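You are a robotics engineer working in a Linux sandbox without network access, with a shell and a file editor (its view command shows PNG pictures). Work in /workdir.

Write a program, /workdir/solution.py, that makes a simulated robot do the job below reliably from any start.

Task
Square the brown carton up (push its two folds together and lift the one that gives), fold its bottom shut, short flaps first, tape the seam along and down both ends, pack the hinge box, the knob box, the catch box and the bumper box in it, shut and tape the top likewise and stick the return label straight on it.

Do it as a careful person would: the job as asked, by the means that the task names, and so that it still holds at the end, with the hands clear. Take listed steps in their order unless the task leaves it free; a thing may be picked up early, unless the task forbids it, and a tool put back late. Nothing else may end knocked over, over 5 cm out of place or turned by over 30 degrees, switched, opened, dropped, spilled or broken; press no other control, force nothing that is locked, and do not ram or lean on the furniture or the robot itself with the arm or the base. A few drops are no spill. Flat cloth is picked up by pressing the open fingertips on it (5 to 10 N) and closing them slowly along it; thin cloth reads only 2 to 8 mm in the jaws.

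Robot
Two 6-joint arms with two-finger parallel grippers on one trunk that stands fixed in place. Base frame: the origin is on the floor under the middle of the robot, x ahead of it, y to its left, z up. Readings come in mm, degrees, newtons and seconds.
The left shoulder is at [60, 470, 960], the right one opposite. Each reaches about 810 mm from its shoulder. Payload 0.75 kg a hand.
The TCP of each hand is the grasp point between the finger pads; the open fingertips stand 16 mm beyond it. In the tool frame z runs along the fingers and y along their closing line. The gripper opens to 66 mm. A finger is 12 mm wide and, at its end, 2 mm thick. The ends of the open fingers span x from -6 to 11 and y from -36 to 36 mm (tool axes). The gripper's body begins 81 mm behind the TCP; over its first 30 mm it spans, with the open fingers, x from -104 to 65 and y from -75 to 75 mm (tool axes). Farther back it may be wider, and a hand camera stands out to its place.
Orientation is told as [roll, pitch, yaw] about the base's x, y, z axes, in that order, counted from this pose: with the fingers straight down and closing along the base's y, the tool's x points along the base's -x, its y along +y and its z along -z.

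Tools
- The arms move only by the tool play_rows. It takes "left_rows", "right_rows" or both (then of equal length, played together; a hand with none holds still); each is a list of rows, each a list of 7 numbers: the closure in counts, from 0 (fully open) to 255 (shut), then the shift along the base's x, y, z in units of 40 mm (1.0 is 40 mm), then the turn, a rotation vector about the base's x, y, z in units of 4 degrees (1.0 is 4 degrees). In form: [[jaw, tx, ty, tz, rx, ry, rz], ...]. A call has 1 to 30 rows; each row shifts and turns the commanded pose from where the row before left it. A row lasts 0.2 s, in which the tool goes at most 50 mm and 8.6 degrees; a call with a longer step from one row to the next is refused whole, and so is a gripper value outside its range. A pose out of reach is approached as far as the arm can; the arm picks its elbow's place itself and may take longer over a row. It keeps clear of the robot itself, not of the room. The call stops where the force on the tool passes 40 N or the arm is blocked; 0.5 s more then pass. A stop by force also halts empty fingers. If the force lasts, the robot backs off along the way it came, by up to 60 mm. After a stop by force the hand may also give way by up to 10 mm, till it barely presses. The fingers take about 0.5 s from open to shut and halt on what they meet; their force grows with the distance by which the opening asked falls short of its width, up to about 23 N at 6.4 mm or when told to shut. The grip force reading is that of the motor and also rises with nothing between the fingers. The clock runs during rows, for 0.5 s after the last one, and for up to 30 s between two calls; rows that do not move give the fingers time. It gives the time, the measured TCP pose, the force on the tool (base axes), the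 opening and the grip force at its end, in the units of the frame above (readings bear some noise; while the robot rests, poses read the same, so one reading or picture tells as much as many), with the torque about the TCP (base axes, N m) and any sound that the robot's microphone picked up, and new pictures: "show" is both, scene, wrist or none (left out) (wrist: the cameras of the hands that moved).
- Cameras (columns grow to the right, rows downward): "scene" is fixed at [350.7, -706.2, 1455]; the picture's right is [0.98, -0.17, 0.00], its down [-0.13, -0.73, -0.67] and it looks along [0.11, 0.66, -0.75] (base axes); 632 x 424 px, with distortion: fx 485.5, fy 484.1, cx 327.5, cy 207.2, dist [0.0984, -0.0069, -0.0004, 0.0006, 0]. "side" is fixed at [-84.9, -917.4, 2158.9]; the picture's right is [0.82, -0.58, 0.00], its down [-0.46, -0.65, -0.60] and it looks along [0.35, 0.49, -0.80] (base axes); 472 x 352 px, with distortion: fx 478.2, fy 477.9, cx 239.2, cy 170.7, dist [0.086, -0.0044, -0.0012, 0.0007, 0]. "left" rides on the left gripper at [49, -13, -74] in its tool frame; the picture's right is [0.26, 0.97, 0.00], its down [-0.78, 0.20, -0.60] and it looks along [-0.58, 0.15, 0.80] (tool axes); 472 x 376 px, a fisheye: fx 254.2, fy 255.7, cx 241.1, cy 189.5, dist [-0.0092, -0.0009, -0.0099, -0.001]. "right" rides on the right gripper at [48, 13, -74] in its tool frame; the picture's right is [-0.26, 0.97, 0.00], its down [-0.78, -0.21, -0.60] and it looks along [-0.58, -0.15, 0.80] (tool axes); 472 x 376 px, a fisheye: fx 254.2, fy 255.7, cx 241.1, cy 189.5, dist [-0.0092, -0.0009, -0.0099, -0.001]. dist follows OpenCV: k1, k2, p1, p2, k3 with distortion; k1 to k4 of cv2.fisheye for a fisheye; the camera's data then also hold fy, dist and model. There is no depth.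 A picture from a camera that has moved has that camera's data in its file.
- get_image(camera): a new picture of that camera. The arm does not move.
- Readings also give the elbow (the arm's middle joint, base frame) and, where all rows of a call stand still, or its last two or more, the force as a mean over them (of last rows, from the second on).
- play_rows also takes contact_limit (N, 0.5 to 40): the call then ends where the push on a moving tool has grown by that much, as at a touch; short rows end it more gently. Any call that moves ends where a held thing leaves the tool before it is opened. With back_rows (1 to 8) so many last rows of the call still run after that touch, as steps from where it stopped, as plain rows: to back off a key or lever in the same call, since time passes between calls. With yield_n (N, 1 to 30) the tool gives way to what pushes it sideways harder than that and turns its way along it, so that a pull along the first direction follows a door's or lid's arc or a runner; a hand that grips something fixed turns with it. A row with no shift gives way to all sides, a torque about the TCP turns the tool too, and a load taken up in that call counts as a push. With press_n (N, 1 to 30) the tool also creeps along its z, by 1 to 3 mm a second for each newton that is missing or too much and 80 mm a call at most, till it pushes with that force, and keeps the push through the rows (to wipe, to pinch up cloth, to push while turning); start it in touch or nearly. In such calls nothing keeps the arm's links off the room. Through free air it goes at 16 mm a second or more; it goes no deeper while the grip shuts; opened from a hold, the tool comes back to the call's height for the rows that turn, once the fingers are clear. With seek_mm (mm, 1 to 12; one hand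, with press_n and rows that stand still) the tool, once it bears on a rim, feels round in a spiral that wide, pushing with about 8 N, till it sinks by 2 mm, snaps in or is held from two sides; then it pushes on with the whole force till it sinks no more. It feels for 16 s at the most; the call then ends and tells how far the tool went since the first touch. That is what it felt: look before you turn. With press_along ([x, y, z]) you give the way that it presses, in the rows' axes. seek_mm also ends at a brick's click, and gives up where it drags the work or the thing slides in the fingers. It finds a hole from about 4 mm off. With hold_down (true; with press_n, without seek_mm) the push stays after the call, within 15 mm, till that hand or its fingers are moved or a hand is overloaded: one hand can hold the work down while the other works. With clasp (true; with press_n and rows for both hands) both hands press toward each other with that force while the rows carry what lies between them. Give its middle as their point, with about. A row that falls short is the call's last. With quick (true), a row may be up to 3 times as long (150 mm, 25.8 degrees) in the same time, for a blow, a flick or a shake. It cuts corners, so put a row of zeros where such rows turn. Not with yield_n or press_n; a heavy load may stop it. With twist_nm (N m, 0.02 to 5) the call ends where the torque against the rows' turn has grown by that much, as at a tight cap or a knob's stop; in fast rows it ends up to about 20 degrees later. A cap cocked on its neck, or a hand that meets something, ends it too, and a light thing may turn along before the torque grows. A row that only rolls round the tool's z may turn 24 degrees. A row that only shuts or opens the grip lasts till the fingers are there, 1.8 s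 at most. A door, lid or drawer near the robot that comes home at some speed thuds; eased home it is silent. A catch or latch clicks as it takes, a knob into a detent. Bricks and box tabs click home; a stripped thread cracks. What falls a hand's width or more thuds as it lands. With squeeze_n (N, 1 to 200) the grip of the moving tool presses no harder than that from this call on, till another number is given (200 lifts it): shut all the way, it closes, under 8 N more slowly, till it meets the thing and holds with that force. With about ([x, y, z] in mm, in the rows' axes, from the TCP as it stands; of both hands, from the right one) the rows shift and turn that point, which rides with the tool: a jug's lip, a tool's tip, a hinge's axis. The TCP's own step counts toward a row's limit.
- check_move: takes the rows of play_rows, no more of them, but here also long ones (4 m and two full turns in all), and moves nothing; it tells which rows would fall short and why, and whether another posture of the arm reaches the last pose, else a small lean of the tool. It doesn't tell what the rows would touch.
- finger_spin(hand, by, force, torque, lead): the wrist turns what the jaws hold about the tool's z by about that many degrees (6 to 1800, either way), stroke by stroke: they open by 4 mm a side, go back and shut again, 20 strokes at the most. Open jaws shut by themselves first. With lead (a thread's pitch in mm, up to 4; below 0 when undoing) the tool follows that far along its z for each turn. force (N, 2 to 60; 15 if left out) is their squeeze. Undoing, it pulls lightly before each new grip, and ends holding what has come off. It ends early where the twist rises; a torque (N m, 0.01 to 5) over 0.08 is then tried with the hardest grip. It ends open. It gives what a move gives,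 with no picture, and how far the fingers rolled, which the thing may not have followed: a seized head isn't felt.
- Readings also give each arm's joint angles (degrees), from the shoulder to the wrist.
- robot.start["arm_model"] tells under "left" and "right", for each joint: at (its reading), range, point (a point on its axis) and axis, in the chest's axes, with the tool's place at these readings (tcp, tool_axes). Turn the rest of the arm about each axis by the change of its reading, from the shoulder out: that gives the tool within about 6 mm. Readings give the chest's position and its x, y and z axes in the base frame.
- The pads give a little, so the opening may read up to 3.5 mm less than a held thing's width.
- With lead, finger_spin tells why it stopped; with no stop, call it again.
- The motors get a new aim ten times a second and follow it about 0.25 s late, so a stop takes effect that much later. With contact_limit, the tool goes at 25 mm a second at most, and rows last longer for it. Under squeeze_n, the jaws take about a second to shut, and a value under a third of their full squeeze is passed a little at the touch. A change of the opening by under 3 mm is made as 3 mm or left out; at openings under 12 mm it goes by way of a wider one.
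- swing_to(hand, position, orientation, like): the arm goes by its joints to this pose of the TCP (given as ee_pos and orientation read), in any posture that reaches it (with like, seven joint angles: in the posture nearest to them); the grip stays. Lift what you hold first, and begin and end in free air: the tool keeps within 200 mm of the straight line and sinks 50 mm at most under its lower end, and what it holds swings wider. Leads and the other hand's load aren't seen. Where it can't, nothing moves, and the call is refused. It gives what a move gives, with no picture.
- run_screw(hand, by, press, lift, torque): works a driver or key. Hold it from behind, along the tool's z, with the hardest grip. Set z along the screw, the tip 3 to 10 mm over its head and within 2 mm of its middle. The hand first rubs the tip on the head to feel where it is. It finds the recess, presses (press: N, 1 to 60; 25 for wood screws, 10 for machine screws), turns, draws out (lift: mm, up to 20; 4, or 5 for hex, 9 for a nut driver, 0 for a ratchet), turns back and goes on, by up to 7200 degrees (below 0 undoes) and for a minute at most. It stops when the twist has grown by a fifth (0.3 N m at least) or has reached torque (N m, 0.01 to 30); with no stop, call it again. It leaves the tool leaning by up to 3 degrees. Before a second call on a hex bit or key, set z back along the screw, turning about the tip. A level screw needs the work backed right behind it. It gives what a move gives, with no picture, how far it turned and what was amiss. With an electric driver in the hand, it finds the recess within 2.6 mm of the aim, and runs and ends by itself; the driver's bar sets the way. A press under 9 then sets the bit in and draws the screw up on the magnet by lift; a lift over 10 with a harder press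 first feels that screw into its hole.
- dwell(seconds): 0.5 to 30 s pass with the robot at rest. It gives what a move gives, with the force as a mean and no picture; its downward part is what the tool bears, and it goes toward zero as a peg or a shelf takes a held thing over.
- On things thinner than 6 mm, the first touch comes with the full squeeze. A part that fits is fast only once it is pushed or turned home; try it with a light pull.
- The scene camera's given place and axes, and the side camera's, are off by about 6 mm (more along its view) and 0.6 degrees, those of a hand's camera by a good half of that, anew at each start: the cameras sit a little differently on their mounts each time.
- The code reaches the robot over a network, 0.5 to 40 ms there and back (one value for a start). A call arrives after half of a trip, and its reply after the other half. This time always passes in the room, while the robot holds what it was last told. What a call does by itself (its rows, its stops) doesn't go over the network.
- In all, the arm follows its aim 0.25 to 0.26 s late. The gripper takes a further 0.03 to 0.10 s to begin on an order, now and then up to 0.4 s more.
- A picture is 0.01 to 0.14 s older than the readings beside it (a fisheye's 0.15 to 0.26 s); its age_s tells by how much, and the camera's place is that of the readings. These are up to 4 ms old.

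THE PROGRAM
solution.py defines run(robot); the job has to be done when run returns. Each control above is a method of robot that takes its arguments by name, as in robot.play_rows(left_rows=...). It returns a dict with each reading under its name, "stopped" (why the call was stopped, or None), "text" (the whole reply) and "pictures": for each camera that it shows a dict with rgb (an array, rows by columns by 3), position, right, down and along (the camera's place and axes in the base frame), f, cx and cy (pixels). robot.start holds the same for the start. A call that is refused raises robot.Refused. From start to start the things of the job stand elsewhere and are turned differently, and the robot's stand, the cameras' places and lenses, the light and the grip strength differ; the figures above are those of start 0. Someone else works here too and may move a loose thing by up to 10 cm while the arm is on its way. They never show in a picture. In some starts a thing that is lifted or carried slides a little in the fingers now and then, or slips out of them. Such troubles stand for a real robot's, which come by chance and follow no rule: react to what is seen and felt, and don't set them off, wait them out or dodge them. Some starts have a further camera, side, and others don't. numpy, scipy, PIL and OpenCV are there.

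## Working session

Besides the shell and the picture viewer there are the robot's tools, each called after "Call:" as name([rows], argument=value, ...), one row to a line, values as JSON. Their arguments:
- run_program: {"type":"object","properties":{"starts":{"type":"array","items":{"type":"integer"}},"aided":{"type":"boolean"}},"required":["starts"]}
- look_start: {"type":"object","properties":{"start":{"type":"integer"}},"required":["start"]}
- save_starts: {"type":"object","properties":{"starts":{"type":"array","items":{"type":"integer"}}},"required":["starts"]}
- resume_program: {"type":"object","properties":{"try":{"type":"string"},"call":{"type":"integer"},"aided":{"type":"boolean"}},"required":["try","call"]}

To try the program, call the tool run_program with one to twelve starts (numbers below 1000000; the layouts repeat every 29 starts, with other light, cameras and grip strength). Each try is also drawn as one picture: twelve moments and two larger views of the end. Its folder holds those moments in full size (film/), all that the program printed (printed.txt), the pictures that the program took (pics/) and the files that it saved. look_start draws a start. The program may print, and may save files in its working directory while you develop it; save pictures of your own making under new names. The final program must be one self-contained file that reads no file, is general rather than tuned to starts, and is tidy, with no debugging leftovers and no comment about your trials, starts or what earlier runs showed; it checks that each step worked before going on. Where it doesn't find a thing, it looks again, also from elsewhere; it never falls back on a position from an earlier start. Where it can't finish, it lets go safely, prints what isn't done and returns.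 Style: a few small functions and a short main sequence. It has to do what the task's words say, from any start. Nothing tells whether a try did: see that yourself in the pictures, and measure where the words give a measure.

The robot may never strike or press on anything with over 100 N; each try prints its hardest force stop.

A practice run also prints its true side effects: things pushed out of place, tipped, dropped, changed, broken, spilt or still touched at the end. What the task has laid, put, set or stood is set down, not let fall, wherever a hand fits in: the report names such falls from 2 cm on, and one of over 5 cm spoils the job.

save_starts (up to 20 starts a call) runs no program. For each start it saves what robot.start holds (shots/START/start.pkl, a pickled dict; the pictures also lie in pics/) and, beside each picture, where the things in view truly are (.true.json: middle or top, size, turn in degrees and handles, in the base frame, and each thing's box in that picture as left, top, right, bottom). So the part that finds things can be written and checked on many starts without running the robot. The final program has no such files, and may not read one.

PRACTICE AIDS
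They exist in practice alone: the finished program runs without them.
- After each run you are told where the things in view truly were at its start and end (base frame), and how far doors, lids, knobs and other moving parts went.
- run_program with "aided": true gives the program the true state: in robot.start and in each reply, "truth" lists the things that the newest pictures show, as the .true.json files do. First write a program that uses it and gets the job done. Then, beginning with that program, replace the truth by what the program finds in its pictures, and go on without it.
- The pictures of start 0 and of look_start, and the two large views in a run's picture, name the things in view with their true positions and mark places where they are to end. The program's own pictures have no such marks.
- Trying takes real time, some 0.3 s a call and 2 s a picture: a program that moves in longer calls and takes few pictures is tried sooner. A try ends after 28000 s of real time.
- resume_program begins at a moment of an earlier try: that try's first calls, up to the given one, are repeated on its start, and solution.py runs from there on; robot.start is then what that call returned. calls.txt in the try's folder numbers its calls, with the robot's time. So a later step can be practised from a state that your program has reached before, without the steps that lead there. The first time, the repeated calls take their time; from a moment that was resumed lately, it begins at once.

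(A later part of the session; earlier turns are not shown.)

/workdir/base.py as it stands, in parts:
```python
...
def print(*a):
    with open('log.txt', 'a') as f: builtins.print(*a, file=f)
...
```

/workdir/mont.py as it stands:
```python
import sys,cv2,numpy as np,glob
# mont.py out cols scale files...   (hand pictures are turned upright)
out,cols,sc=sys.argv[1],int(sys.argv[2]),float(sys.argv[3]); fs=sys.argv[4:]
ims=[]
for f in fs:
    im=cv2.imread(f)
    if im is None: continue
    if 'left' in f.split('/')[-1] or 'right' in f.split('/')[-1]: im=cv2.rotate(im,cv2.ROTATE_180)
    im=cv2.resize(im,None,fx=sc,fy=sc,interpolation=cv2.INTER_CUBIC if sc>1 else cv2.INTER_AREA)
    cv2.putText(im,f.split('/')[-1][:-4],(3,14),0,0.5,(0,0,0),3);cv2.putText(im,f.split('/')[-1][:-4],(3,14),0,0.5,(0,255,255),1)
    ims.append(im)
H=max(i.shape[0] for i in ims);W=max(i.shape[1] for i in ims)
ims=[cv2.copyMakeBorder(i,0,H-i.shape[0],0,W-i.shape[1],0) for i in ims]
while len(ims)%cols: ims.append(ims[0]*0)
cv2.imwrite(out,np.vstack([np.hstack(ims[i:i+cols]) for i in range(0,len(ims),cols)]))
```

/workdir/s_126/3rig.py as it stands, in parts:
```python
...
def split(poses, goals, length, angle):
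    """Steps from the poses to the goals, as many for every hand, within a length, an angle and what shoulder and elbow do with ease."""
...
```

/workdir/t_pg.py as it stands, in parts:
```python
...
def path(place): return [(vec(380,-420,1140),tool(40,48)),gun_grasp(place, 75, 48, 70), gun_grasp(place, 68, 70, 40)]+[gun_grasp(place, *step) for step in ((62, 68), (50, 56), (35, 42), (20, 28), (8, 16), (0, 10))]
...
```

```bash
cd /workdir; ls runs | tail -15; d=$(ls -d runs/*126*151* | head -1); echo $d; head -30 $d/printed.txt; grep -n -i "left the\|slip\|stopp\|thud" $d/calls.txt | head; sed -n 1,5p $d/calls.txt; ls $d/film
```

```text
124_start138
125_start138
125_start44
126_start145
126_start146
126_start148
126_start149
126_start150
126_start151
126_start155
126_start156
126_start157
126_start158
126_start171
126_start172
runs/126_start151
Trying again: a move was stopped: stopped in row 14 (right hand): the held thing left the tool; the commanded pose is now the measured one.
Trying again: a thing is no longer to be found.
Trying again: a thing is no longer to be found.
Trying again: a thing is no longer to be found.
Trying again: a thing is no longer to be found.
Trying again: a thing is no longer to be found.
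Trying again: a thing is no longer to be found.
Trying again: a thing is no longer to be found.
Trying again: a thing is no longer to be found.
Trying again: a thing is no longer to be found.
Trying again: a thing is no longer to be found.
Trying again: a thing is no longer to be found.
Trying again: a thing is no longer to be found.
Trying again: a thing is no longer to be found.
Trying again: a thing is no longer to be found.
Trying again: a thing is no longer to be found.
Gave up because a thing is no longer to be found. Not done: shut and tape the top, stick the label on.
1 4.0 s play_rows
2 4.0 s get_image
3 4.1 s get_image
4 7.9 s play_rows
5 7.9 s get_image
00_0s.png
01_211s.png
02_587s.png
03_960s.png
04_1110s.png
05_1281s.png
06_1417s.png
07_1497s.png
08_1573s.png
09_1676s.png
10_1757s.png
11_1831s.png
```

```bash
cd /workdir; cat s/4job.py; cat s/8pack.py; cat s/8xlabel.py
```

```text
# ---------------------------------------------------------------- finding the things

# Pairs of looks at the table, for the left and the right hand: target x and y, distance, azimuth, tilt and roll.
SURVEY = [((600, 170, 340, -25, 12, 0), (450, 0, 380, 65, 32, -20)), ((430, 200, 360, -5, 15, -30), (440, -170, 360, 40, 8, 35)),
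          ((430, -20, 370, -85, 22, -35), (470, -330, 380, -20, 20, -35)), ((440, -160, 380, -45, 32, 20), (520, -520, 400, -5, 0, 0))]
SHIFTS = np.array([(0, 0, 0), (-40, 60, 0), (-100, -40, 0)])  # for looking again from elsewhere
HOME = {"left": (vec(340, 300, 1020), tool(-35, 15)), "right": (vec(340, -380, 1020), tool(35, 15))}


class Job(Rig):
    """The robot, and what is known of the things on the table."""

    def __init__(self, robot):
        super().__init__(robot)
        self.boxes, self.attempt = {}, 0
        self.carton = self.gun = self.feeder = self.table = self.spot = self.gun_rest = self.held = None

    def things(self, *but):
        return [getattr(F, "bulk", F) for F in (*self.boxes.values(), self.carton, self.gun, self.feeder) if F not in but]

    def inside(self, points):
        """How far the points keep from the table's edge."""
        return min(cv2.pointPolygonTest(self.table, tuple(p[:2]), True) for p in points)

    def footing(self, box, ample=50):
        """What a box's distance from the table's edge is worth, up to an ample one."""
        edge = self.inside(box.footprint()[[0, 4, -5, -1]])
        return 2 * min(edge - 8, 0) + 0.15 * (min(edge, ample) - 10)

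    def park(self, *hands):
        away = {h: (*HOME[h.name], OPEN) for h in hands if np.linalg.norm(h.aim[0] - HOME[h.name][0]) > 5}
        if away:
            self.fly(away)

    def look_round(self, shift):
        views = []
        for pair in SURVEY:
            self.fly({h: (*above(*gaze(vec(x, y, TABLE) + shift, *rest), 195), OPEN) for h, (x, y, *rest) in zip(self.hands, pair)})
            views += self.look("left", "right")
        return views + self.look(*self.fixed)


def sure(fit, share=0.7, least=15):
    return fit.share > share and fit.agreed > least


def find_flat(views, near=None):
    guess, span = ((450, -250, -85), 300) if near is None else (near.pose, 130)
    fit = find(flat_carton, ["card"], guess, views, span, range(-45, 46, 10), reaches=(40, 30, 22, 14, 8, 5, 5))
    if sure(fit, 0.75, 80):
        fit.learn()
        return Frame(*fit.values, (372, 254, 13))


def find_box(name, views, near=None):
    """A box as it lies: on its bottom or, after a fall, on a side or an end."""
    length, width, height = BOXES[name]
    guess, span = ((450, 60, 0), 340) if near is None else (near.pose, 130)
    best = None
    for size in ((length, width, height), (length, height, width), (width, height, length)):
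        fit = find(box_shape(*size), BOX_PAINTS[name], guess, views, span, range(0, 180, 20), tries=9)
        if best is None or fit.score > best[0].score:
            best = fit, size
        if sure(fit, 0.85):
            break
    if sure(best[0]):
        if len(views) > 2:
            best[0].learn()
        return Frame(*best[0].values, best[1])


def find_gun(views, near=None):
    guess, span, turns = ((480, -480, 0), 300, 180) if near is None else (near.pose, 130, 72)
    fits = {side: find(lying_gun(side), ["blue"], guess, views, span, range(-turns, turns, 12), hiding=("dark", "white")[:1 + (side < 0)])
            for side in (1, -1)}
    side = max(fits, key=lambda side: fits[side].score)
    if sure(fits[side]):
        F = Frame(*fits[side].values, (307, 125, 58))
        F.side = side
        return F


def find_feeder(views, near=None, span=130):
    """The feeder with the end of the label that stands out from it, found by that label."""
    guess, span = ((600, 170, -90), 260) if near is None else (near.moved(0, -15).pose, span)
    fit = find(label_shape(75), ["white"], guess, views, span, range(-45, 46, 15), hiding=())
    if sure(fit, 0.3, 20):
        return Frame(*fit.values).moved(0, 15, (120, 144, 77))


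def find_table(views):
    """The outline of the table's top."""
    grid = np.dstack([*np.mgrid[150:800:5, -900:600:5], np.full((130, 300), TABLE)])
    seen = sum(sample(view.shows(["table"]), view.pixels(grid)) > 0 for view in views)
    return cv2.convexHull(np.float32(grid[cv2.morphologyEx(np.uint8(seen > 1), cv2.MORPH_OPEN, np.ones((7, 7))) > 0][:, :2]))


def survey(job):
    """Looks the table over with both hands, which also calibrates them, till everything is found."""
    for shift in SHIFTS:
        views = job.look_round(shift) + [View(*taken) for taken in job.first if not shift.any()]
        job.carton = find_flat(views)
        job.boxes = {name: find_box(name, views) for name in BOXES}
        job.carton, job.gun, job.feeder = find_flat(views, job.carton), find_gun(views), find_feeder(views)
        if None not in job.things():
            job.table, job.gun_rest = find_table(views), job.gun
            return
    raise Failed("not all things were found on the table")


# ---------------------------------------------------------------- packing

FLOOR, TILT = 7.5, 20
# For each box: how far ahead of its middle it is taken, where along the carton it is set down, and where to its near side is pushed.
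STOWING = {"catch": (9, -26, -72), "bumper": (6, 27, 71), "hinge": (18, -25, -22), "knob": (16, 25, None)}


def open_wide(job):
    """The right hand holds the near wall while the left bends the far flap outwards, so that a hand fits in, and then draws the carton aside."""
    F, (left, right), aside = job.carton, job.hands, Frame(395, -145, -50, job.carton.size)
    bending = lambda *points: [at_tip(F.at(0, w, RIM + up), turn(F.u, -lean) @ tool(F.yaw, 38), SHUT) for w, up, lean in points]
    R = max((tool(F.yaw + 90, 4, roll) for roll in (90, -90)), key=lambda R: slack("right", F.at(0, -74, RIM), R))
    job.park(left)
    job.fly({right: (F.at(0, -79, RIM + 110), R, OPEN)}, RIM + 100)
    job.move({right: (F.at(0, -74, RIM + 9), R)}, speed=100)
    job.grip(right, SHUT)
    job.fly({left: bending((55, 100, 10))[0]}, RIM + 100)
    tell(job, 'pinched', F)
    job.move({left: bending((55, 62, 10), (80, 58, 10), (112, 44, 18), (132, 18, 25), (135, 0, 25))}, speed=55)
    job.wait(6)
    tell(job, 'out', F)
    job.settle({left: bending((120, 40, 25), (95, 110, 20))}, 100)
    job.move({right: (aside.at(0, -74, RIM + 9), turn(UP, aside.yaw - F.yaw) @ R)}, speed=70)
    job.grip(right, jaw_for(33))
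    job.settle({right: drawn_back(right.aim, 105)})
    job.carton = aside
    if see_upright(job, RIM, UNFOLDED, WIDE_OPEN).flaps[1] > -30:
        raise Failed("the far flap is not bent outwards")


def taking(name, box, floor=0.0, lean=0.0):
    """The right hand's grasp of a box for packing."""
    return grasp(box, 180 * (abs(wrap(box.yaw - 55)) > 90), TILT, lean, STOWING[name][0], floor)


def handy(job, name, F):
    """How well the right hand can take a box from this place."""
    things = job.things(job.boxes[name])
    return merit(job.right, taking(name, F), things) + 2 * min(gap(F, things) - 10, 0) + job.footing(F)


def handing_places(job, name):
    places = [Frame(x, y, yaw, job.boxes[name].size) for x in range(290, 480, 15) for y in range(40, 150, 10) for yaw in (40, 55, 70)]
    return sorted(((handy(job, name, F) - 0.01 * np.linalg.norm(F.pose - (350, 90, 60)), F) for F in places), key=lambda place: -place[0])[:20]


def over_floor(job, name, s, up):
    """The right hand's pose that holds a box this far along the carton, and this high above its floor. It leans away from an end wall."""
    F, lean = job.carton, 0.6 * (np.clip(s, -28, 28) - s)
    return taking(name, Frame(*F.at(s, 31 - STOWING[name][0], 0)[:2], F.yaw + 90, job.boxes[name].size), FLOOR + up, lean)


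def push_aside(job, name, s):
    """The shut fingers push a box from s towards its end wall. The left hand backs that wall up if it can, or else the carton may slide along."""
    F, (left, right), push = job.carton, job.hands, STOWING[name][2]
    way, backing = np.sign(push), [at_tip(F.at(s, 0, z), tool(F.yaw - 35, 58), SHUT) for s, z in ((-160, 140), (-140, 80), (-115, 80))]
    behind = s - way * (job.boxes[name].size[1] / 2 + 13)
    track = [(behind, 52, 0), (behind, 17, 5), ((behind + push) / 2, 17, 20), (push, 17, 25), (push - 12 * way, 25, 20), (0, 60, 0)]
    job.grip(right, SHUT)
    if way < 0:
        job.fly({left: backing[0]}, 140)
        job.move({left: backing[1:]}, speed=90)
    job.move({right: [at_tip(F.at(s, 30, z), turn(F.v, -way * lean) @ tool(F.yaw + 90, TILT)) for s, z, lean in track]}, speed=70)
    inbox(job, name, 'pushed')
    if way < 0:
        job.move({left: backing[1::-1]})


def lower_box(job, name, s):
    """Lowers the held box to the floor at s or, if it meets another box there, a little beside that. Gives the place."""
    hand = job.right
    for place in s - np.sign(s) * vec(0, 8, -6, 0):
        job.settle({hand: over_floor(job, name, place, 48)}, 90)
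        job.move({hand: over_floor(job, name, place, -2)}, speed=50, rest=1)
        say('   lowered', name, place, '%.0f' % (hand.pose[0][2] - hand.aim[0][2]))
        if hand.pose[0][2] < hand.aim[0][2] + 16:
            break
    return place


def see_open(job):
    """Looks at the open carton, if need be with the left hand too, and gives the right hand's view."""
    views, F = job.look("right", *job.fixed), job.carton
    job.carton = find_upright(views, F, RIM, WIDE_OPEN) or find_upright(views + job.look("left"), F, RIM, WIDE_OPEN) or F
    return views[0]


def packed(job, name):
    """Whether the box's paint shows inside the carton."""
    job.settle({job.right: (*gaze(job.carton.at(0, 25, 20), 300, job.carton.yaw + 90, 0), OPEN)})
    view = see_open(job)
    pixels = view.pixels(np.array([[job.carton.at(s, w, 35) for s in range(-108, 109, 2)] for w in range(-72, 73, 2)]))
    say('   packed', name, *[f"{n[0]}:{4 * (sample(view.shows(BOX_PAINTS[n][:1]), pixels) > 0).sum()}" for n in BOXES])
    return (sample(view.shows(BOX_PAINTS[name][:1]), pixels) > 0).sum() > 60


def stow(job, name):
    """Lowers the held box into the carton, lets it go on the floor and pushes it aside. Tells whether it is then seen there."""
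    hand, size, (_, s, push) = job.right, job.boxes[name].size, STOWING[name]
    at = lambda s, up: over_floor(job, name, s, up)
    if push and size[1] < BOXES[name][1]:  # a box on its side would catch on the edge of the short flap below
        s = 45 * np.sign(s)
    job.fly({hand: at(0, 205)}, 215)
    see_open(job)
    job.settle({hand: at(0, 190)})
    inbox(job, name, 'over')
    if not holding(hand, size[1]):
        return packed(job, name)
    job.move({hand: [at(0, 110), at(0.3 * s, 62)]}, speed=90)
    s = lower_box(job, name, s)
    inbox(job, name, 'down')
    job.grip(hand, jaw_for(min(size[1] + 10, 66)))
    job.move({hand: at(s, 32)}, speed=80)
    inbox(job, name, 'free')
    if push:
        push_aside(job, name, s)
    job.move({hand: [at(0, 70), (*at(0, 190), OPEN)]})
    return packed(job, name)


def pack_box(job, name):
    """The left hand brings a box to where the right hand takes it."""
    for tries in range(6):
        if clearance(job.boxes[name].c[None], [job.carton]) < 0 or (job.attempt and not tries and packed(job, name)):
            break
        if handy(job, name, job.boxes[name]) < handing_places(job, name)[0][0] - 12:
            carry(job, name, lambda: handing_places(job, name))
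        job.park(job.left)
        if pick_box(job, job.right, name, lambda box: taking(name, box), 195) and stow(job, name):
            break
    else:
        raise Failed(f"the {name} box could not be packed")
    del job.boxes[name]


# ---------------------------------------------------------------- the label

LABEL_TILT, BITE, BESIDE = 60, 14, 36


def peeling(job, w, z, jaw=SHUT):
    """The left fingers at the end of the label that stands out from the feeder."""
    return at_tip(job.feeder.at(0, w - 72, 75 + z), tool(job.feeder.yaw + 90, LABEL_TILT, 90), jaw)


def take_label(job):
    """The left hand pinches the label's end, and peels it off."""
    hand, views = job.left, []
    job.park(job.right)
    for w, z, go in ((-70, 130, lambda path: job.fly(path, 130)), (-50, 60, job.settle)):
        go({hand: peeling(job, w, z, OPEN)})
        views += job.look("left")
    job.feeder = find_feeder(views, job.feeder) or search(job, find_feeder)
    job.fly({hand: peeling(job, -40, 50, jaw_for(28))}, 60)
    job.settle({hand: peeling(job, -22, 2, jaw_for(28))}, 90)
    job.move({hand: peeling(job, BITE, -1, jaw_for(28))}, speed=40, rest=1)
    job.move({hand: peeling(job, BITE, 5)}, rest=3)
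    label_tell(job, 'shut', job.feeder)
    job.move({hand: [peeling(job, BITE - 5, 20), peeling(job, BITE - 20, 50)]}, speed=40)
    job.settle({hand: peeling(job, -50, 140)}, 80)
    label_tell(job, 'off', job.feeder)
    if find_feeder(job.look("left", *job.fixed), job.feeder, 20):
        raise Failed("the label is still on its feeder")


def lay_label(job):
    """The left hand lays the label on the far flap, free end first, and lets go while the right holds it down. The right then dabs it on."""
    F, (left, right) = job.carton, job.hands
    held = lambda s, z, jaw=SHUT: at_tip(F.at(s, BESIDE, RIM + z), tool(F.yaw, LABEL_TILT, 90), jaw)
    on = lambda s, w, z, force=0: pushing("right", at_tip(F.at(s, BESIDE + w, RIM + z), tool(F.yaw + 130, 30), SHUT), -force * UP)
    dab = lambda s, w: [on(s, w, 14), on(s, w, 0, 6), on(s, w, 0, 6), on(s, w, 14)]
    job.fly({left: held(-15, 110)}, RIM + 60)
    job.move({left: [held(-15, 68), held(-24, 55), held(-35, 35), held(-40, 20), held(-42, 12)]}, speed=35, rest=1)
    label_tell(job, 'down', F)
    job.fly({right: on(35, 0, 40)}, RIM + 40)
    job.move({right: dab(35, 0) + dab(20, 0) + dab(5, 0)[:-1]}, speed=60, rest=1)
    job.move({left: held(-42, 11, jaw_for(14))}, speed=30, rest=2)
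    job.move({left: [held(s, z, jaw_for(14)) for s, z in ((-85, 12), (-110, 25), (-130, 70))]}, speed=35)
    label_tell(job, 'back', F)
    job.move({right: [on(5, 0, 14), *[way for w in (0, -24, 24) for s in range(48, -49, -16) for way in dab(s, w)], on(-48, 24, 60)]}, speed=90)
    label_tell(job, 'wiped', F)


def label_top(job):
    """The carton is drawn aside, which leaves room before the feeder."""
    hand = np.vstack([cloud(*peeling(job, w, 0)) for w in (-22, 0)])
    job.spot = max((Frame(400, y, -49, job.carton.size) for y in (-190, -197, -204)), key=lambda F: min(clearance(hand, [F]), 10))
    persist(job, line_up, RIM, SHUT_TOP)
    persist(job, take_label)
    lay_label(job)
    views = view_carton(job, RIM + 40)
    F = find_upright(views, job.carton, RIM, SHUT_TOP) or job.carton
    fit = find(label_shape(RIM + 2), ["white"], F.moved(0, BESIDE).pose + (0, 0, 90), views, 50, range(-20, 21, 10), hiding=())
    say('   label', fm(F.of(vec(*fit.values[:2], 0))[:2]), '%.1f %.2f/%d' % (fit.values[2] - F.yaw - 90, fit.share, fit.agreed))
    if not sure(fit, 0.3, 20) or abs(wrap(fit.values[2] - F.yaw - 90, 0, 180)) > 8:
        raise Failed("the label is not seen straight on the carton")
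```

```bash
cd /workdir; d=runs/126_start151; awk '$1>=395 && $1<=432' $d/calls.txt | tr '\n' ';'; echo; ls $d/pics | grep png | awk -F_ '$1>=100' | head -130 | tr '\n' ' '; ls $d; python3 mont.py v/a.png 3 0.8 $d/film/01* $d/film/02* $d/film/03*
```

```text
395 704.9 s play_rows;396 707.8 s play_rows;397 711.8 s play_rows;398 711.8 s get_image;399 711.9 s get_image;400 711.9 s get_image;401 712.0 s get_image;402 717.8 s play_rows;403 721.4 s play_rows;404 722.5 s play_rows;405 723.8 s play_rows;406 739.3 s dwell;407 742.5 s play_rows;408 743.4 s play_rows;409 747.5 s play_rows;410 747.6 s get_image;411 747.6 s get_image;412 747.7 s get_image;413 747.7 s get_image;414 754.0 s play_rows;415 756.2 s play_rows;416 761.8 s play_rows;417 764.5 s play_rows;418 765.8 s play_rows;419 767.8 s play_rows;420 786.4 s dwell;421 788.7 s play_rows;422 792.5 s play_rows;423 792.5 s get_image;424 792.5 s get_image;425 792.6 s get_image;426 792.6 s get_image;427 797.8 s play_rows;428 801.8 s play_rows;429 801.8 s get_image;430 805.9 s play_rows;431 805.9 s get_image;432 806.0 s get_image;
1000_right.png 1002_left.png 1003_right.png 1005_left.png 1006_right.png 1008_left.png 1009_right.png 100_left.png 1010_scene.png 1011_side.png 1018_right.png 101_right.png 1020_left.png 1021_right.png 1023_left.png 1024_right.png 1026_left.png 1027_right.png 1029_left.png 102_scene.png 1030_right.png 1031_scene.png 1032_side.png 1034_left.png 1035_right.png 1037_left.png 1038_right.png 103_side.png 1040_left.png 1041_right.png 1043_left.png 1044_right.png 1045_scene.png 1046_side.png 1048_left.png 1049_right.png 1051_left.png 1052_right.png 1054_left.png 1055_right.png 1057_left.png 1058_right.png 1059_scene.png 1060_side.png 1067_left.png 1068_right.png 1069_scene.png 1070_side.png 1073_right.png 1075_left.png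 1076_right.png 1078_left.png 1079_right.png 1081_left.png 1082_right.png 1084_left.png 1085_right.png 1086_scene.png 1087_side.png 1089_left.png 1090_right.png 1092_left.png 1093_right.png 1095_left.png 1096_right.png 1098_left.png 1099_right.png 1100_scene.png 1101_side.png 1103_left.png 1104_right.png 1106_left.png 1107_right.png 1109_left.png 1110_right.png 1112_left.png 1113_right.png 1114_scene.png 1115_side.png 1122_right.png 1124_left.png 1125_right.png 1127_left.png 1128_right.png 1130_left.png 1131_right.png 1133_left.png 1134_right.png 1135_scene.png 1136_side.png 1138_left.png 1139_right.png 1141_left.png 1142_right.png 1144_left.png 1145_right.png 1147_left.png 1148_right.png 1149_scene.png 1150_side.png 1152_left.png 1153_right.png 1155_left.png 1156_right.png 1158_left.png 1159_right.png 115_left.png 1161_left.png 1162_right.png 1163_scene.png 1164_side.png 116_right.png 1171_right.png 1173_left.png 1174_right.png 1176_left.png 1177_right.png 1179_left.png 117_scene.png 1180_right.png 1182_left.png 1183_right.png 1184_scene.png 1185_side.png 1187_left.png 1188_right.png 118_side.png 1190_left.png 1191_right.png 1193_left.png calls.txt
film
film.png
pics
printed.txt
solution.py
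```

View /workdir/v/a.png

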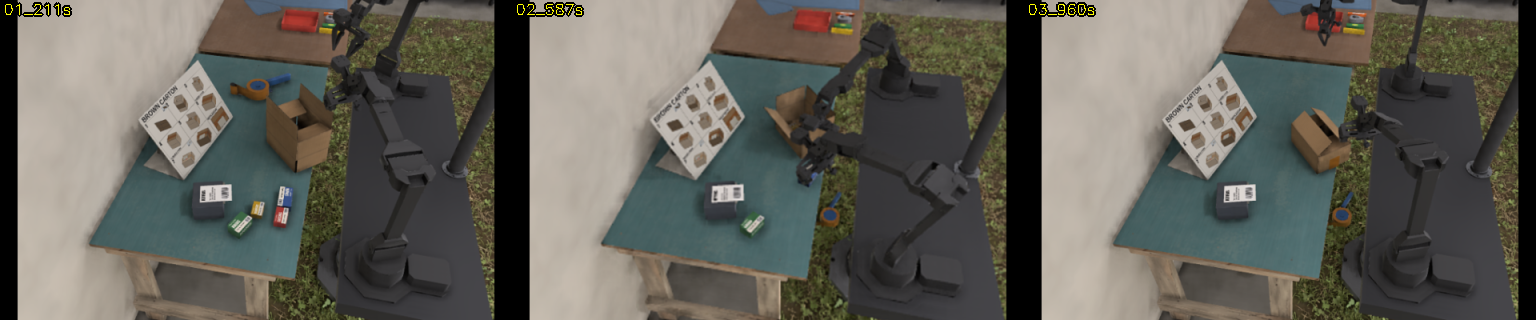

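```bash
cd /workdir; d=runs/126_start151; awk '$1>=112 && $1<=200' $d/calls.txt | sed 's/play_rows/p/; s/get_image/i/; s/ s / /' | tr '\n' ';'; echo; ls $d/pics | grep png | awk -F_ '$1>=112 && $1<=200' | sort -n| tr '\n' ' '
```

```text
112 211.3 i;113 211.4 i;114 211.5 i;115 216.9 p;116 221.1 p;117 228.6 dwell;118 230.9 p;119 233.9 p;120 233.9 i;121 233.9 i;122 234.0 i;123 234.1 i;124 239.0 p;125 243.1 p;126 243.1 i;127 245.9 p;128 247.2 p;129 248.8 p;130 251.9 p;131 255.6 p;132 258.8 p;133 260.5 p;134 260.5 i;135 264.0 p;136 264.0 i;137 264.0 i;138 264.1 i;139 268.1 p;140 270.6 p;141 277.2 p;142 278.9 p;143 278.9 i;144 280.0 p;145 280.9 p;146 281.8 p;147 284.4 p;148 285.5 p;149 286.4 p;150 288.9 p;151 289.0 i;152 291.0 p;153 292.5 p;154 294.3 p;155 297.4 p;156 299.1 p;157 302.9 p;158 309.2 p;159 309.2 i;160 312.7 p;161 313.6 p;162 315.8 p;163 317.3 p;164 319.0 p;165 325.6 p;166 327.3 p;167 330.6 p;168 332.1 p;169 333.6 p;170 337.4 p;171 340.8 p;172 340.8 i;173 340.8 i;174 340.9 i;175 341.0 i;176 346.0 p;177 346.0 i;178 346.1 i;179 346.1 i;180 346.2 i;181 349.0 p;182 350.7 p;183 352.7 p;184 355.0 p;185 357.6 p;186 360.5 p;187 364.3 p;188 364.3 i;189 364.3 i;190 364.4 i;191 364.4 i;192 367.3 p;193 367.3 i;194 367.3 i;195 367.4 i;196 367.4 i;197 371.3 p;198 375.2 p;199 376.5 p;200 378.1 p;
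115_left.png 116_right.png 117_scene.png 118_side.png 120_left.png 121_right.png 122_scene.png 123_side.png 135_left.png 136_right.png 137_scene.png 138_side.png 145_left.png 146_right.png 147_scene.png 148_side.png 151_right.png 161_right.png 163_left.png 164_scene.png 165_side.png 171_right.png 179_right.png 188_right.png 
```

```bash
cd /workdir; d=runs/126_start151; ls $d/pics | grep png | awk -F_ '$1>=186 && $1<=225' | sort -n| tr '\n' ' '; python3 - <<'E'
import glob,re,os
fs=sorted(glob.glob('runs/126_start151/pics/*_side.png'),key=lambda f:int(os.path.basename(f).split('_')[0]))
print([os.path.basename(f) for f in fs][:30])
E
```

```text
188_right.png 203_left.png 204_right.png 205_scene.png 206_side.png 208_left.png 209_right.png 210_scene.png 211_side.png 219_left.png 220_right.png 221_scene.png 222_side.png 224_left.png 225_right.png ['000_side.png', '016_side.png', '060_side.png', '072_side.png', '098_side.png', '103_side.png', '118_side.png', '123_side.png', '138_side.png', '148_side.png', '165_side.png', '206_side.png', '211_side.png', '222_side.png', '227_side.png', '241_side.png', '258_side.png', '283_side.png', '299_side.png', '324_side.png', '337_side.png', '362_side.png', '378_side.png', '403_side.png', '420_side.png', '425_side.png', '438_side.png', '450_side.png', '464_side.png', '481_side.png']
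```

```bash
cd /workdir; d=runs/126_start151; python3 mont.py v/a.png 3 0.9 $d/pics/165_side.png $d/pics/188_right.png $d/pics/206_side.png $d/pics/164_scene.png $d/pics/205_scene.png $d/pics/204_right.png
```

```text
(no output)
```

View /workdir/v/a.png

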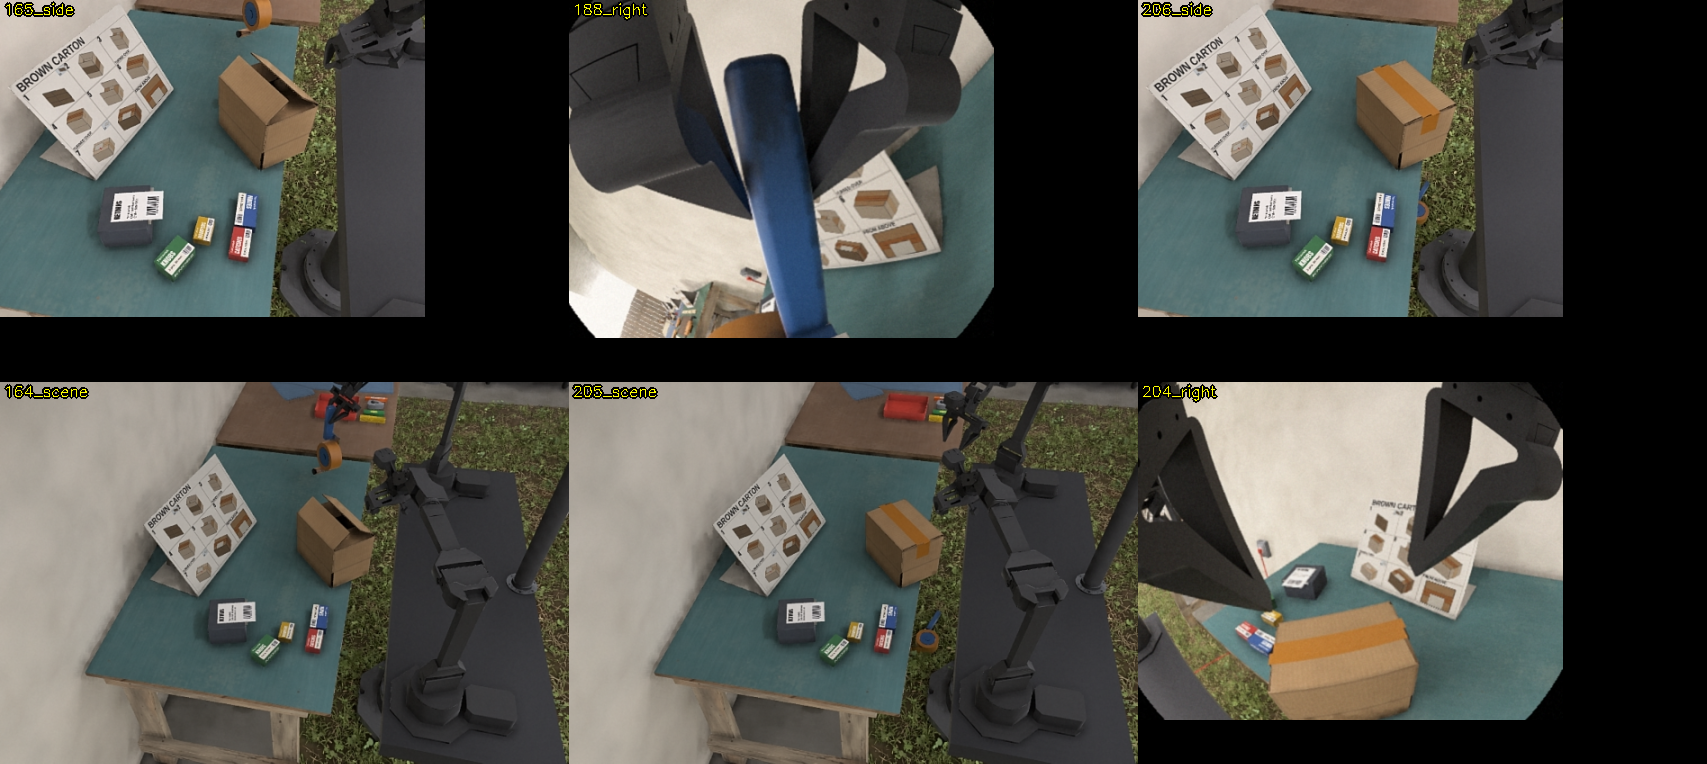

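```bash
cd /workdir; grep -n "^TABLE\|^RIM\|TABLE *[,=]" s/1geo.py s/2see.py | head -5; for f in $(grep -l "left the tool" runs/1[01][0-9]_*/printed.txt runs/12*/printed.txt); do echo "== $f: $(grep -c 'left the tool' $f)"; grep -B2 "left the tool" $f | cut -c1-130 | head -9; done | head -150; grep -n "def work_spot" -A12 s/6carton.py
```

```text
s/1geo.py:10:TABLE = 740.0
s/1geo.py:15:RIM, FLAP = 103, 74  # the height of the carton's walls, and what its open flaps add
== runs/101_start1/printed.txt: 2
Trying again: a move was stopped: stopped in row 4 (left hand): the held thing left the tool; the commanded pose is now the measur
Trying again: a move was stopped: stopped in row 18 (left hand): the held thing left the tool; the commanded pose is now the measu
== runs/110_start7/printed.txt: 1
Trying again: a move was stopped: out of reach.
Trying again: a move was stopped: stopped in row 7 (right hand): the held thing left the tool; the commanded pose is now the measu
== runs/111_start1/printed.txt: 2
Trying again: a move was stopped: stopped in row 3 (left hand): the held thing left the tool; the commanded pose is now the measur
Trying again: a move was stopped: stopped in row 4 (right hand): the held thing left the tool; the commanded pose is now the measu
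== runs/111_start4/printed.txt: 2
Trying again: a move was stopped: stopped in row 4 (left hand): the held thing left the tool; the commanded pose is now the measur
Trying again: a move was stopped: stopped in row 4 (left hand): the force on the tool passed its limit at 57 N (the readings are f
Trying again: a move was stopped: stopped in row 9 (right hand): the held thing left the tool; the commanded pose is now the measu
== runs/114_start16/printed.txt: 1
Trying again: a move was stopped: stopped in row 4 (left hand): the held thing left the tool; the commanded pose is now the measur
== runs/114_start17/printed.txt: 1
Trying again: a move was stopped: stopped in row 5 (left hand): the held thing left the tool; the commanded pose is now the measur
== runs/114_start21/printed.txt: 2
Trying again: a move was stopped: stopped in row 4 (left hand): the held thing left the tool; the commanded pose is now the measur
Trying again: a move was stopped: stopped in row 4 (left hand): the held thing left the tool; the commanded pose is now the measur
== runs/114_start22/printed.txt: 1
Trying again: a move was stopped: stopped in row 1 (left hand): the held thing left the tool; the commanded pose is now the measur
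== runs/118_start25/printed.txt: 1
Trying again: a move was stopped: stopped in row 5 (right hand): the held thing left the tool; the commanded pose is now the measu
== runs/118_start27/printed.txt: 1
Trying again: a move was stopped: stopped in row 4 (left hand): the force on the tool passed its limit at 53 N (the readings are f
Trying again: the tape is not seen all along the seam and down both ends.
Trying again: a move was stopped: stopped in row 10 (right hand): the held thing left the tool; the commanded pose is now the meas
== runs/118_start42/printed.txt: 1
Trying again: a move was stopped: stopped in row 4 (left hand): the held thing left the tool; the commanded pose is now the measur
== runs/118_start43/printed.txt: 2
Trying again: a move was stopped: stopped in row 4 (right hand): the held thing left the tool; the commanded pose is now the measu
Trying again: a move was stopped: stopped in row 4 (right hand): the held thing left the tool; the commanded pose is now the measu
== runs/118_start44/printed.txt: 1
Trying again: a move was stopped: stopped in row 17 (left hand): the held thing left the tool; the commanded pose is now the measu
== runs/119_start139/printed.txt: 1
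Trying again: a move was stopped: stopped in row 4 (left hand): the held thing left the tool; the commanded pose is now the measur
== runs/119_start140/printed.txt: 1
Trying again: a move was stopped: stopped in row 17 (left hand): the held thing left the tool; the commanded pose is now the measu
== runs/126_start146/printed.txt: 1
Trying again: a move was stopped: stopped in row 4 (left hand): the held thing left the tool; the commanded pose is now the measur
== runs/126_start148/printed.txt: 1
Trying again: a move was stopped: stopped in row 5 (right hand): the held thing left the tool; the commanded pose is now the measu
== runs/126_start150/printed.txt: 1
Trying again: a move was stopped: stopped in row 29 (left hand): the held thing left the tool; the commanded pose is now the measu
== runs/126_start151/printed.txt: 1
Trying again: a move was stopped: stopped in row 14 (right hand): the held thing left the tool; the commanded pose is now the meas
== runs/126_start158/printed.txt: 1
Trying again: a move was stopped: stopped in row 8 (right hand): the held thing left the tool; the commanded pose is now the measu
```

```bash
cd /workdir; cat mk.sh; cat e/full.py | head -40; ls d e | head -40; grep -n "def work_spot" -A12 s/*.py
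```

```text
#!/bin/bash
# mk.sh e/X.py [try call]   (try: 068 or 068_start6)
cd /workdir; cat s/[0-9]*.py d/dev.py d/hooks.py "$1" > solution.py
if [ -n "$2" ]; then echo "RESUME = '$(base64 -w0 $(ls runs/$2*/ck_$3.bin | head -1))'" >> solution.py; fi
python3 -m py_compile solution.py
def run(robot):
    job, steps = begin(robot), list(STEPS)[FIRST:]
    try:
        while steps:
            say('==', list(STEPS).index(steps[0]), steps[0]); mark(job, 'step')
            STEPS[steps[0]](job)
            del steps[0]
        job.park(*job.hands); mark(job, 'done')
        print("The carton is packed, taped and labelled.")
    except Failed as trouble:
        withdraw(job)
        print(f"Gave up because {trouble}. Not done: {', '.join(steps)}.")
FIRST = 0; GUN[0] = 0; cv2.setNumThreads(1)
d:
dev.py
hooks.py

e:
a1.py
a2.py
a3.py
a4.py
a5.py
a6.py
a7.py
a8.py
b1.py
b2.py
b3.py
b4.py
b5.py
b6.py
b7.py
b8.py
b9.py
drop.py
full.py
ld.py
lf.py
r7.py
sq2.py
sq3.py
tk.py
x1.py
s/7flaps.py:56:def work_spot(job):
s/7flaps.py-57-    """Where both hands reach all of the standing carton."""
s/7flaps.py-58-    def worth(F):
s/7flaps.py-59-        room, firm = gap(F, job.things(job.carton)), job.inside([F.at(-113, -78, 0)])
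s/7flaps.py-60-        return min(room, 20) + min(firm + 54, 0) - 0.2 * np.linalg.norm(F.pose - (380, -85, -50))
s/7flaps.py-61-    return max((Frame(x, y, -50, (227, 157, 0)) for x in range(380, 411, 5) for y in range(-110, -60, 5)), key=worth)
s/7flaps.py-62-
s/7flaps.py-63-
s/7flaps.py-64-def swinging(A, B, twist, dip, length):
s/7flaps.py-65-    """The right hand takes the lying carton by its upper near flap, lets it hang, and stands it at B; it then is that long under the fingers."""
s/7flaps.py-66-    def at(share, w, z, down, jaw=SHUT):
s/7flaps.py-67-        F = A.towards(B, share)
s/7flaps.py-68-        return F.at(5, w, z), turn(F.u, -down) @ tool(F.yaw + 90 + twist, 90, -90), jaw
```

```bash
cd /workdir; cat > solution.py <<'E'
def run(robot):
    r = robot.start
    print(r["text"][:900])
    for c in ("side", "scene", "right"):
        robot.get_image(camera=c)
    robot.dwell(seconds=1.5)
    robot.get_image(camera="scene")
E
```

```text
(no output)
```

Call:
resume_program(try="126_start151", call=167, aided=true)

```text
start 151: the program ran to its end; ended at 333 s after 5 calls; force stops 0; side effects: return gun on the floor; picture: runs/127_start151/film.png
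truly, at the start (base frame, mm): brown carton middle [494.0, -78.0, 742.0], turned -79.0 degrees; hinge box middle [391.0, 192.0, 755.0], turned 93.0 degrees; brown carton inside top [450.0, -86.0, 818.0], turned -79.0 degrees; knob box middle [530.0, 343.0, 760.0], turned -116.0 degrees; catch box middle [476.0, 127.0, 754.0], turned 36.0 degrees; bumper box middle [597.0, 144.0, 752.0], turned -108.0 degrees; return label middle [637.0, 262.0, 815.0], turned -75.0 degrees; brown carton left bottom flap middle [404.0, -59.0, 748.0], turned to 0.0 degrees (shut 90.0, open 0.0); brown carton front bottom flap middle [406.0, -94.0, 742.0], turned to 0.0 degrees (shut 90.0, open 0.0); brown carton back bottom flap middle [434.0, -241.0, 751.0], turned to 0.0 degrees (shut 90.0, open 0.0); brown carton left wall middle [487.0, -43.0, 748.0], turned to 2.0 degrees (shut 90.0, open 0.0); brown carton back wall middle [521.0, -225.0, 751.0], turned to 178.0 degrees (shut 90.0, open 0.0); brown carton left top flap middle [570.0, -27.0, 748.0], turned to 0.0 degrees (shut 90.0, open 0.0); brown carton front top flap middle [581.0, -61.0, 742.0], turned to 0.0 degrees (shut 90.0, open 0.0); brown carton back top flap middle [609.0, -209.0, 751.0], turned to 0.0 degrees (shut 90.0, open 0.0); label feeder middle [662.0, 269.0, 777.0], turned -75.0 degrees
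truly, at the end (base frame, mm): brown carton middle [331.0, -136.0, 866.0], turned -48.0 degrees; hinge box middle [391.0, 192.0, 755.0], turned 93.0 degrees; brown carton inside top [387.0, -84.0, 911.0], turned -48.0 degrees; knob box middle [530.0, 343.0, 760.0], turned -116.0 degrees; catch box middle [393.0, 278.0, 754.0], turned -90.0 degrees; bumper box middle [483.0, 261.0, 752.0], turned -90.0 degrees; return label middle [637.0, 262.0, 815.0], turned -75.0 degrees; brown carton back bottom flap middle [420.0, -63.0, 917.0], turned to 90.5 degrees (shut 90.0, open 0.0); brown carton left bottom flap middle [339.0, -33.0, 909.0], turned to 96.2 degrees (shut 90.0, open 0.0); brown carton back wall middle [449.0, -37.0, 866.0], turned to 92.6 degrees (shut 90.0, open 0.0); brown carton front bottom flap middle [359.0, -110.0, 917.0], turned to 90.4 degrees (shut 90.0, open 0.0); brown carton right bottom flap middle [441.0, -140.0, 908.0], turned to 97.2 degrees (shut 90.0, open 0.0); brown carton left wall middle [315.0, -4.0, 866.0], turned to 87.4 degrees (shut 90.0, open 0.0); brown carton right wall middle [465.0, -169.0, 866.0], turned to 87.4 degrees (shut 90.0, open 0.0); brown carton back top flap middle [448.0, -38.0, 778.0], turned to 0.8 degrees (shut 90.0, open 0.0); brown carton left top flap middle [315.0, -4.0, 782.0], turned to -0.0 degrees (shut 90.0, open 0.0)
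truly, parts that move: brown carton left bottom flap turns from 90 (shut) to 0 (open) degrees: 0 at the start, 0 to 158.8 on the way, 96.2 at the end; brown carton front bottom flap turns from 90 (shut) to 0 (open) degrees: 0 at the start, -1.5 to 90.6 on the way, 90.4 at the end; brown carton back bottom flap turns from 90 (shut) to 0 (open) degrees: 0 at the start, -9.9 to 90.7 on the way, 90.5 at the end; brown carton left wall turns from 90 (shut) to 0 (open) degrees: 2 at the start, 2 to 132.4 on the way, 87.4 at the end; brown carton back wall turns from 90 (shut) to 0 (open) degrees: 178 at the start, 47.6 to 178 on the way, 92.6 at the end; brown carton left top flap turns from 90 (shut) to 0 (open) degrees: 0 at the start, 0 to 0 on the way, -0 at the end; brown carton front top flap turns from 90 (shut) to 0 (open) degrees: 0 at the start, 0 to 3.9 on the way, 0.6 at the end; brown carton back top flap turns from 90 (shut) to 0 (open) degrees: 0 at the start, -1.1 to 1.3 on the way, 0.8 at the end
time_s: 330.6
left_ee_pos: [428.0, -39.1, 982.5]
left_orientation: [1.6, -47.5, -107.2]
left_contact_force: [1.0, -0.4, -2.6]
left_ft_torque: [-0.09, -0.1, 0.11]
left_gripper_width: 0.0
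left_grasp_force: 20.5
left_joint angles: [42.1, 42.9, 0.0, 51.2, 45.2, 67.4, -75.6]
left_elbow: [243.9, 303.9, 1138.9]
right_ee_pos: [471.8, -430.3, 1080.4]
right_orientation: [-6.7, -41.3, 50.8]
right_contact_force: [-1.0, -0.2, 1.4]
right_ft_torque: [-0.04, 0.09, 0.06]
right_gripper_width: 0.0
right_grasp_force: 19.3
right_joint angles: [-8.6, -8.1, 0.0, 104.9, 36.1, 58.6, -69.4]
right_elbow: [77.0, -473.0, 1265.0]
right joints allow a turn about the tool's z of: [240.0, -100.0]
chest position: [-0.1, 0.2, 959.9]
chest axes: [[1.0, 0.0, 0.0], [0.0, 1.0, 0.0], [0.0, 0.0, 1.0]]
heard: thud
stopped in row 14 (right hand): the held thing left the tool; the commanded pose is now the measured one
```

```bash
cd /workdir; cp s_126/solution_tidy.txt solution.py; d=runs/127_start151; ls $d/pics; python3 mont.py v/a.png 4 0.9 $(ls $d/pics/*.png | tail -4)
```

```text
202_side.json
202_side.png
203_scene.json
203_scene.png
204_right.json
204_right.png
206_scene.json
206_scene.png
```

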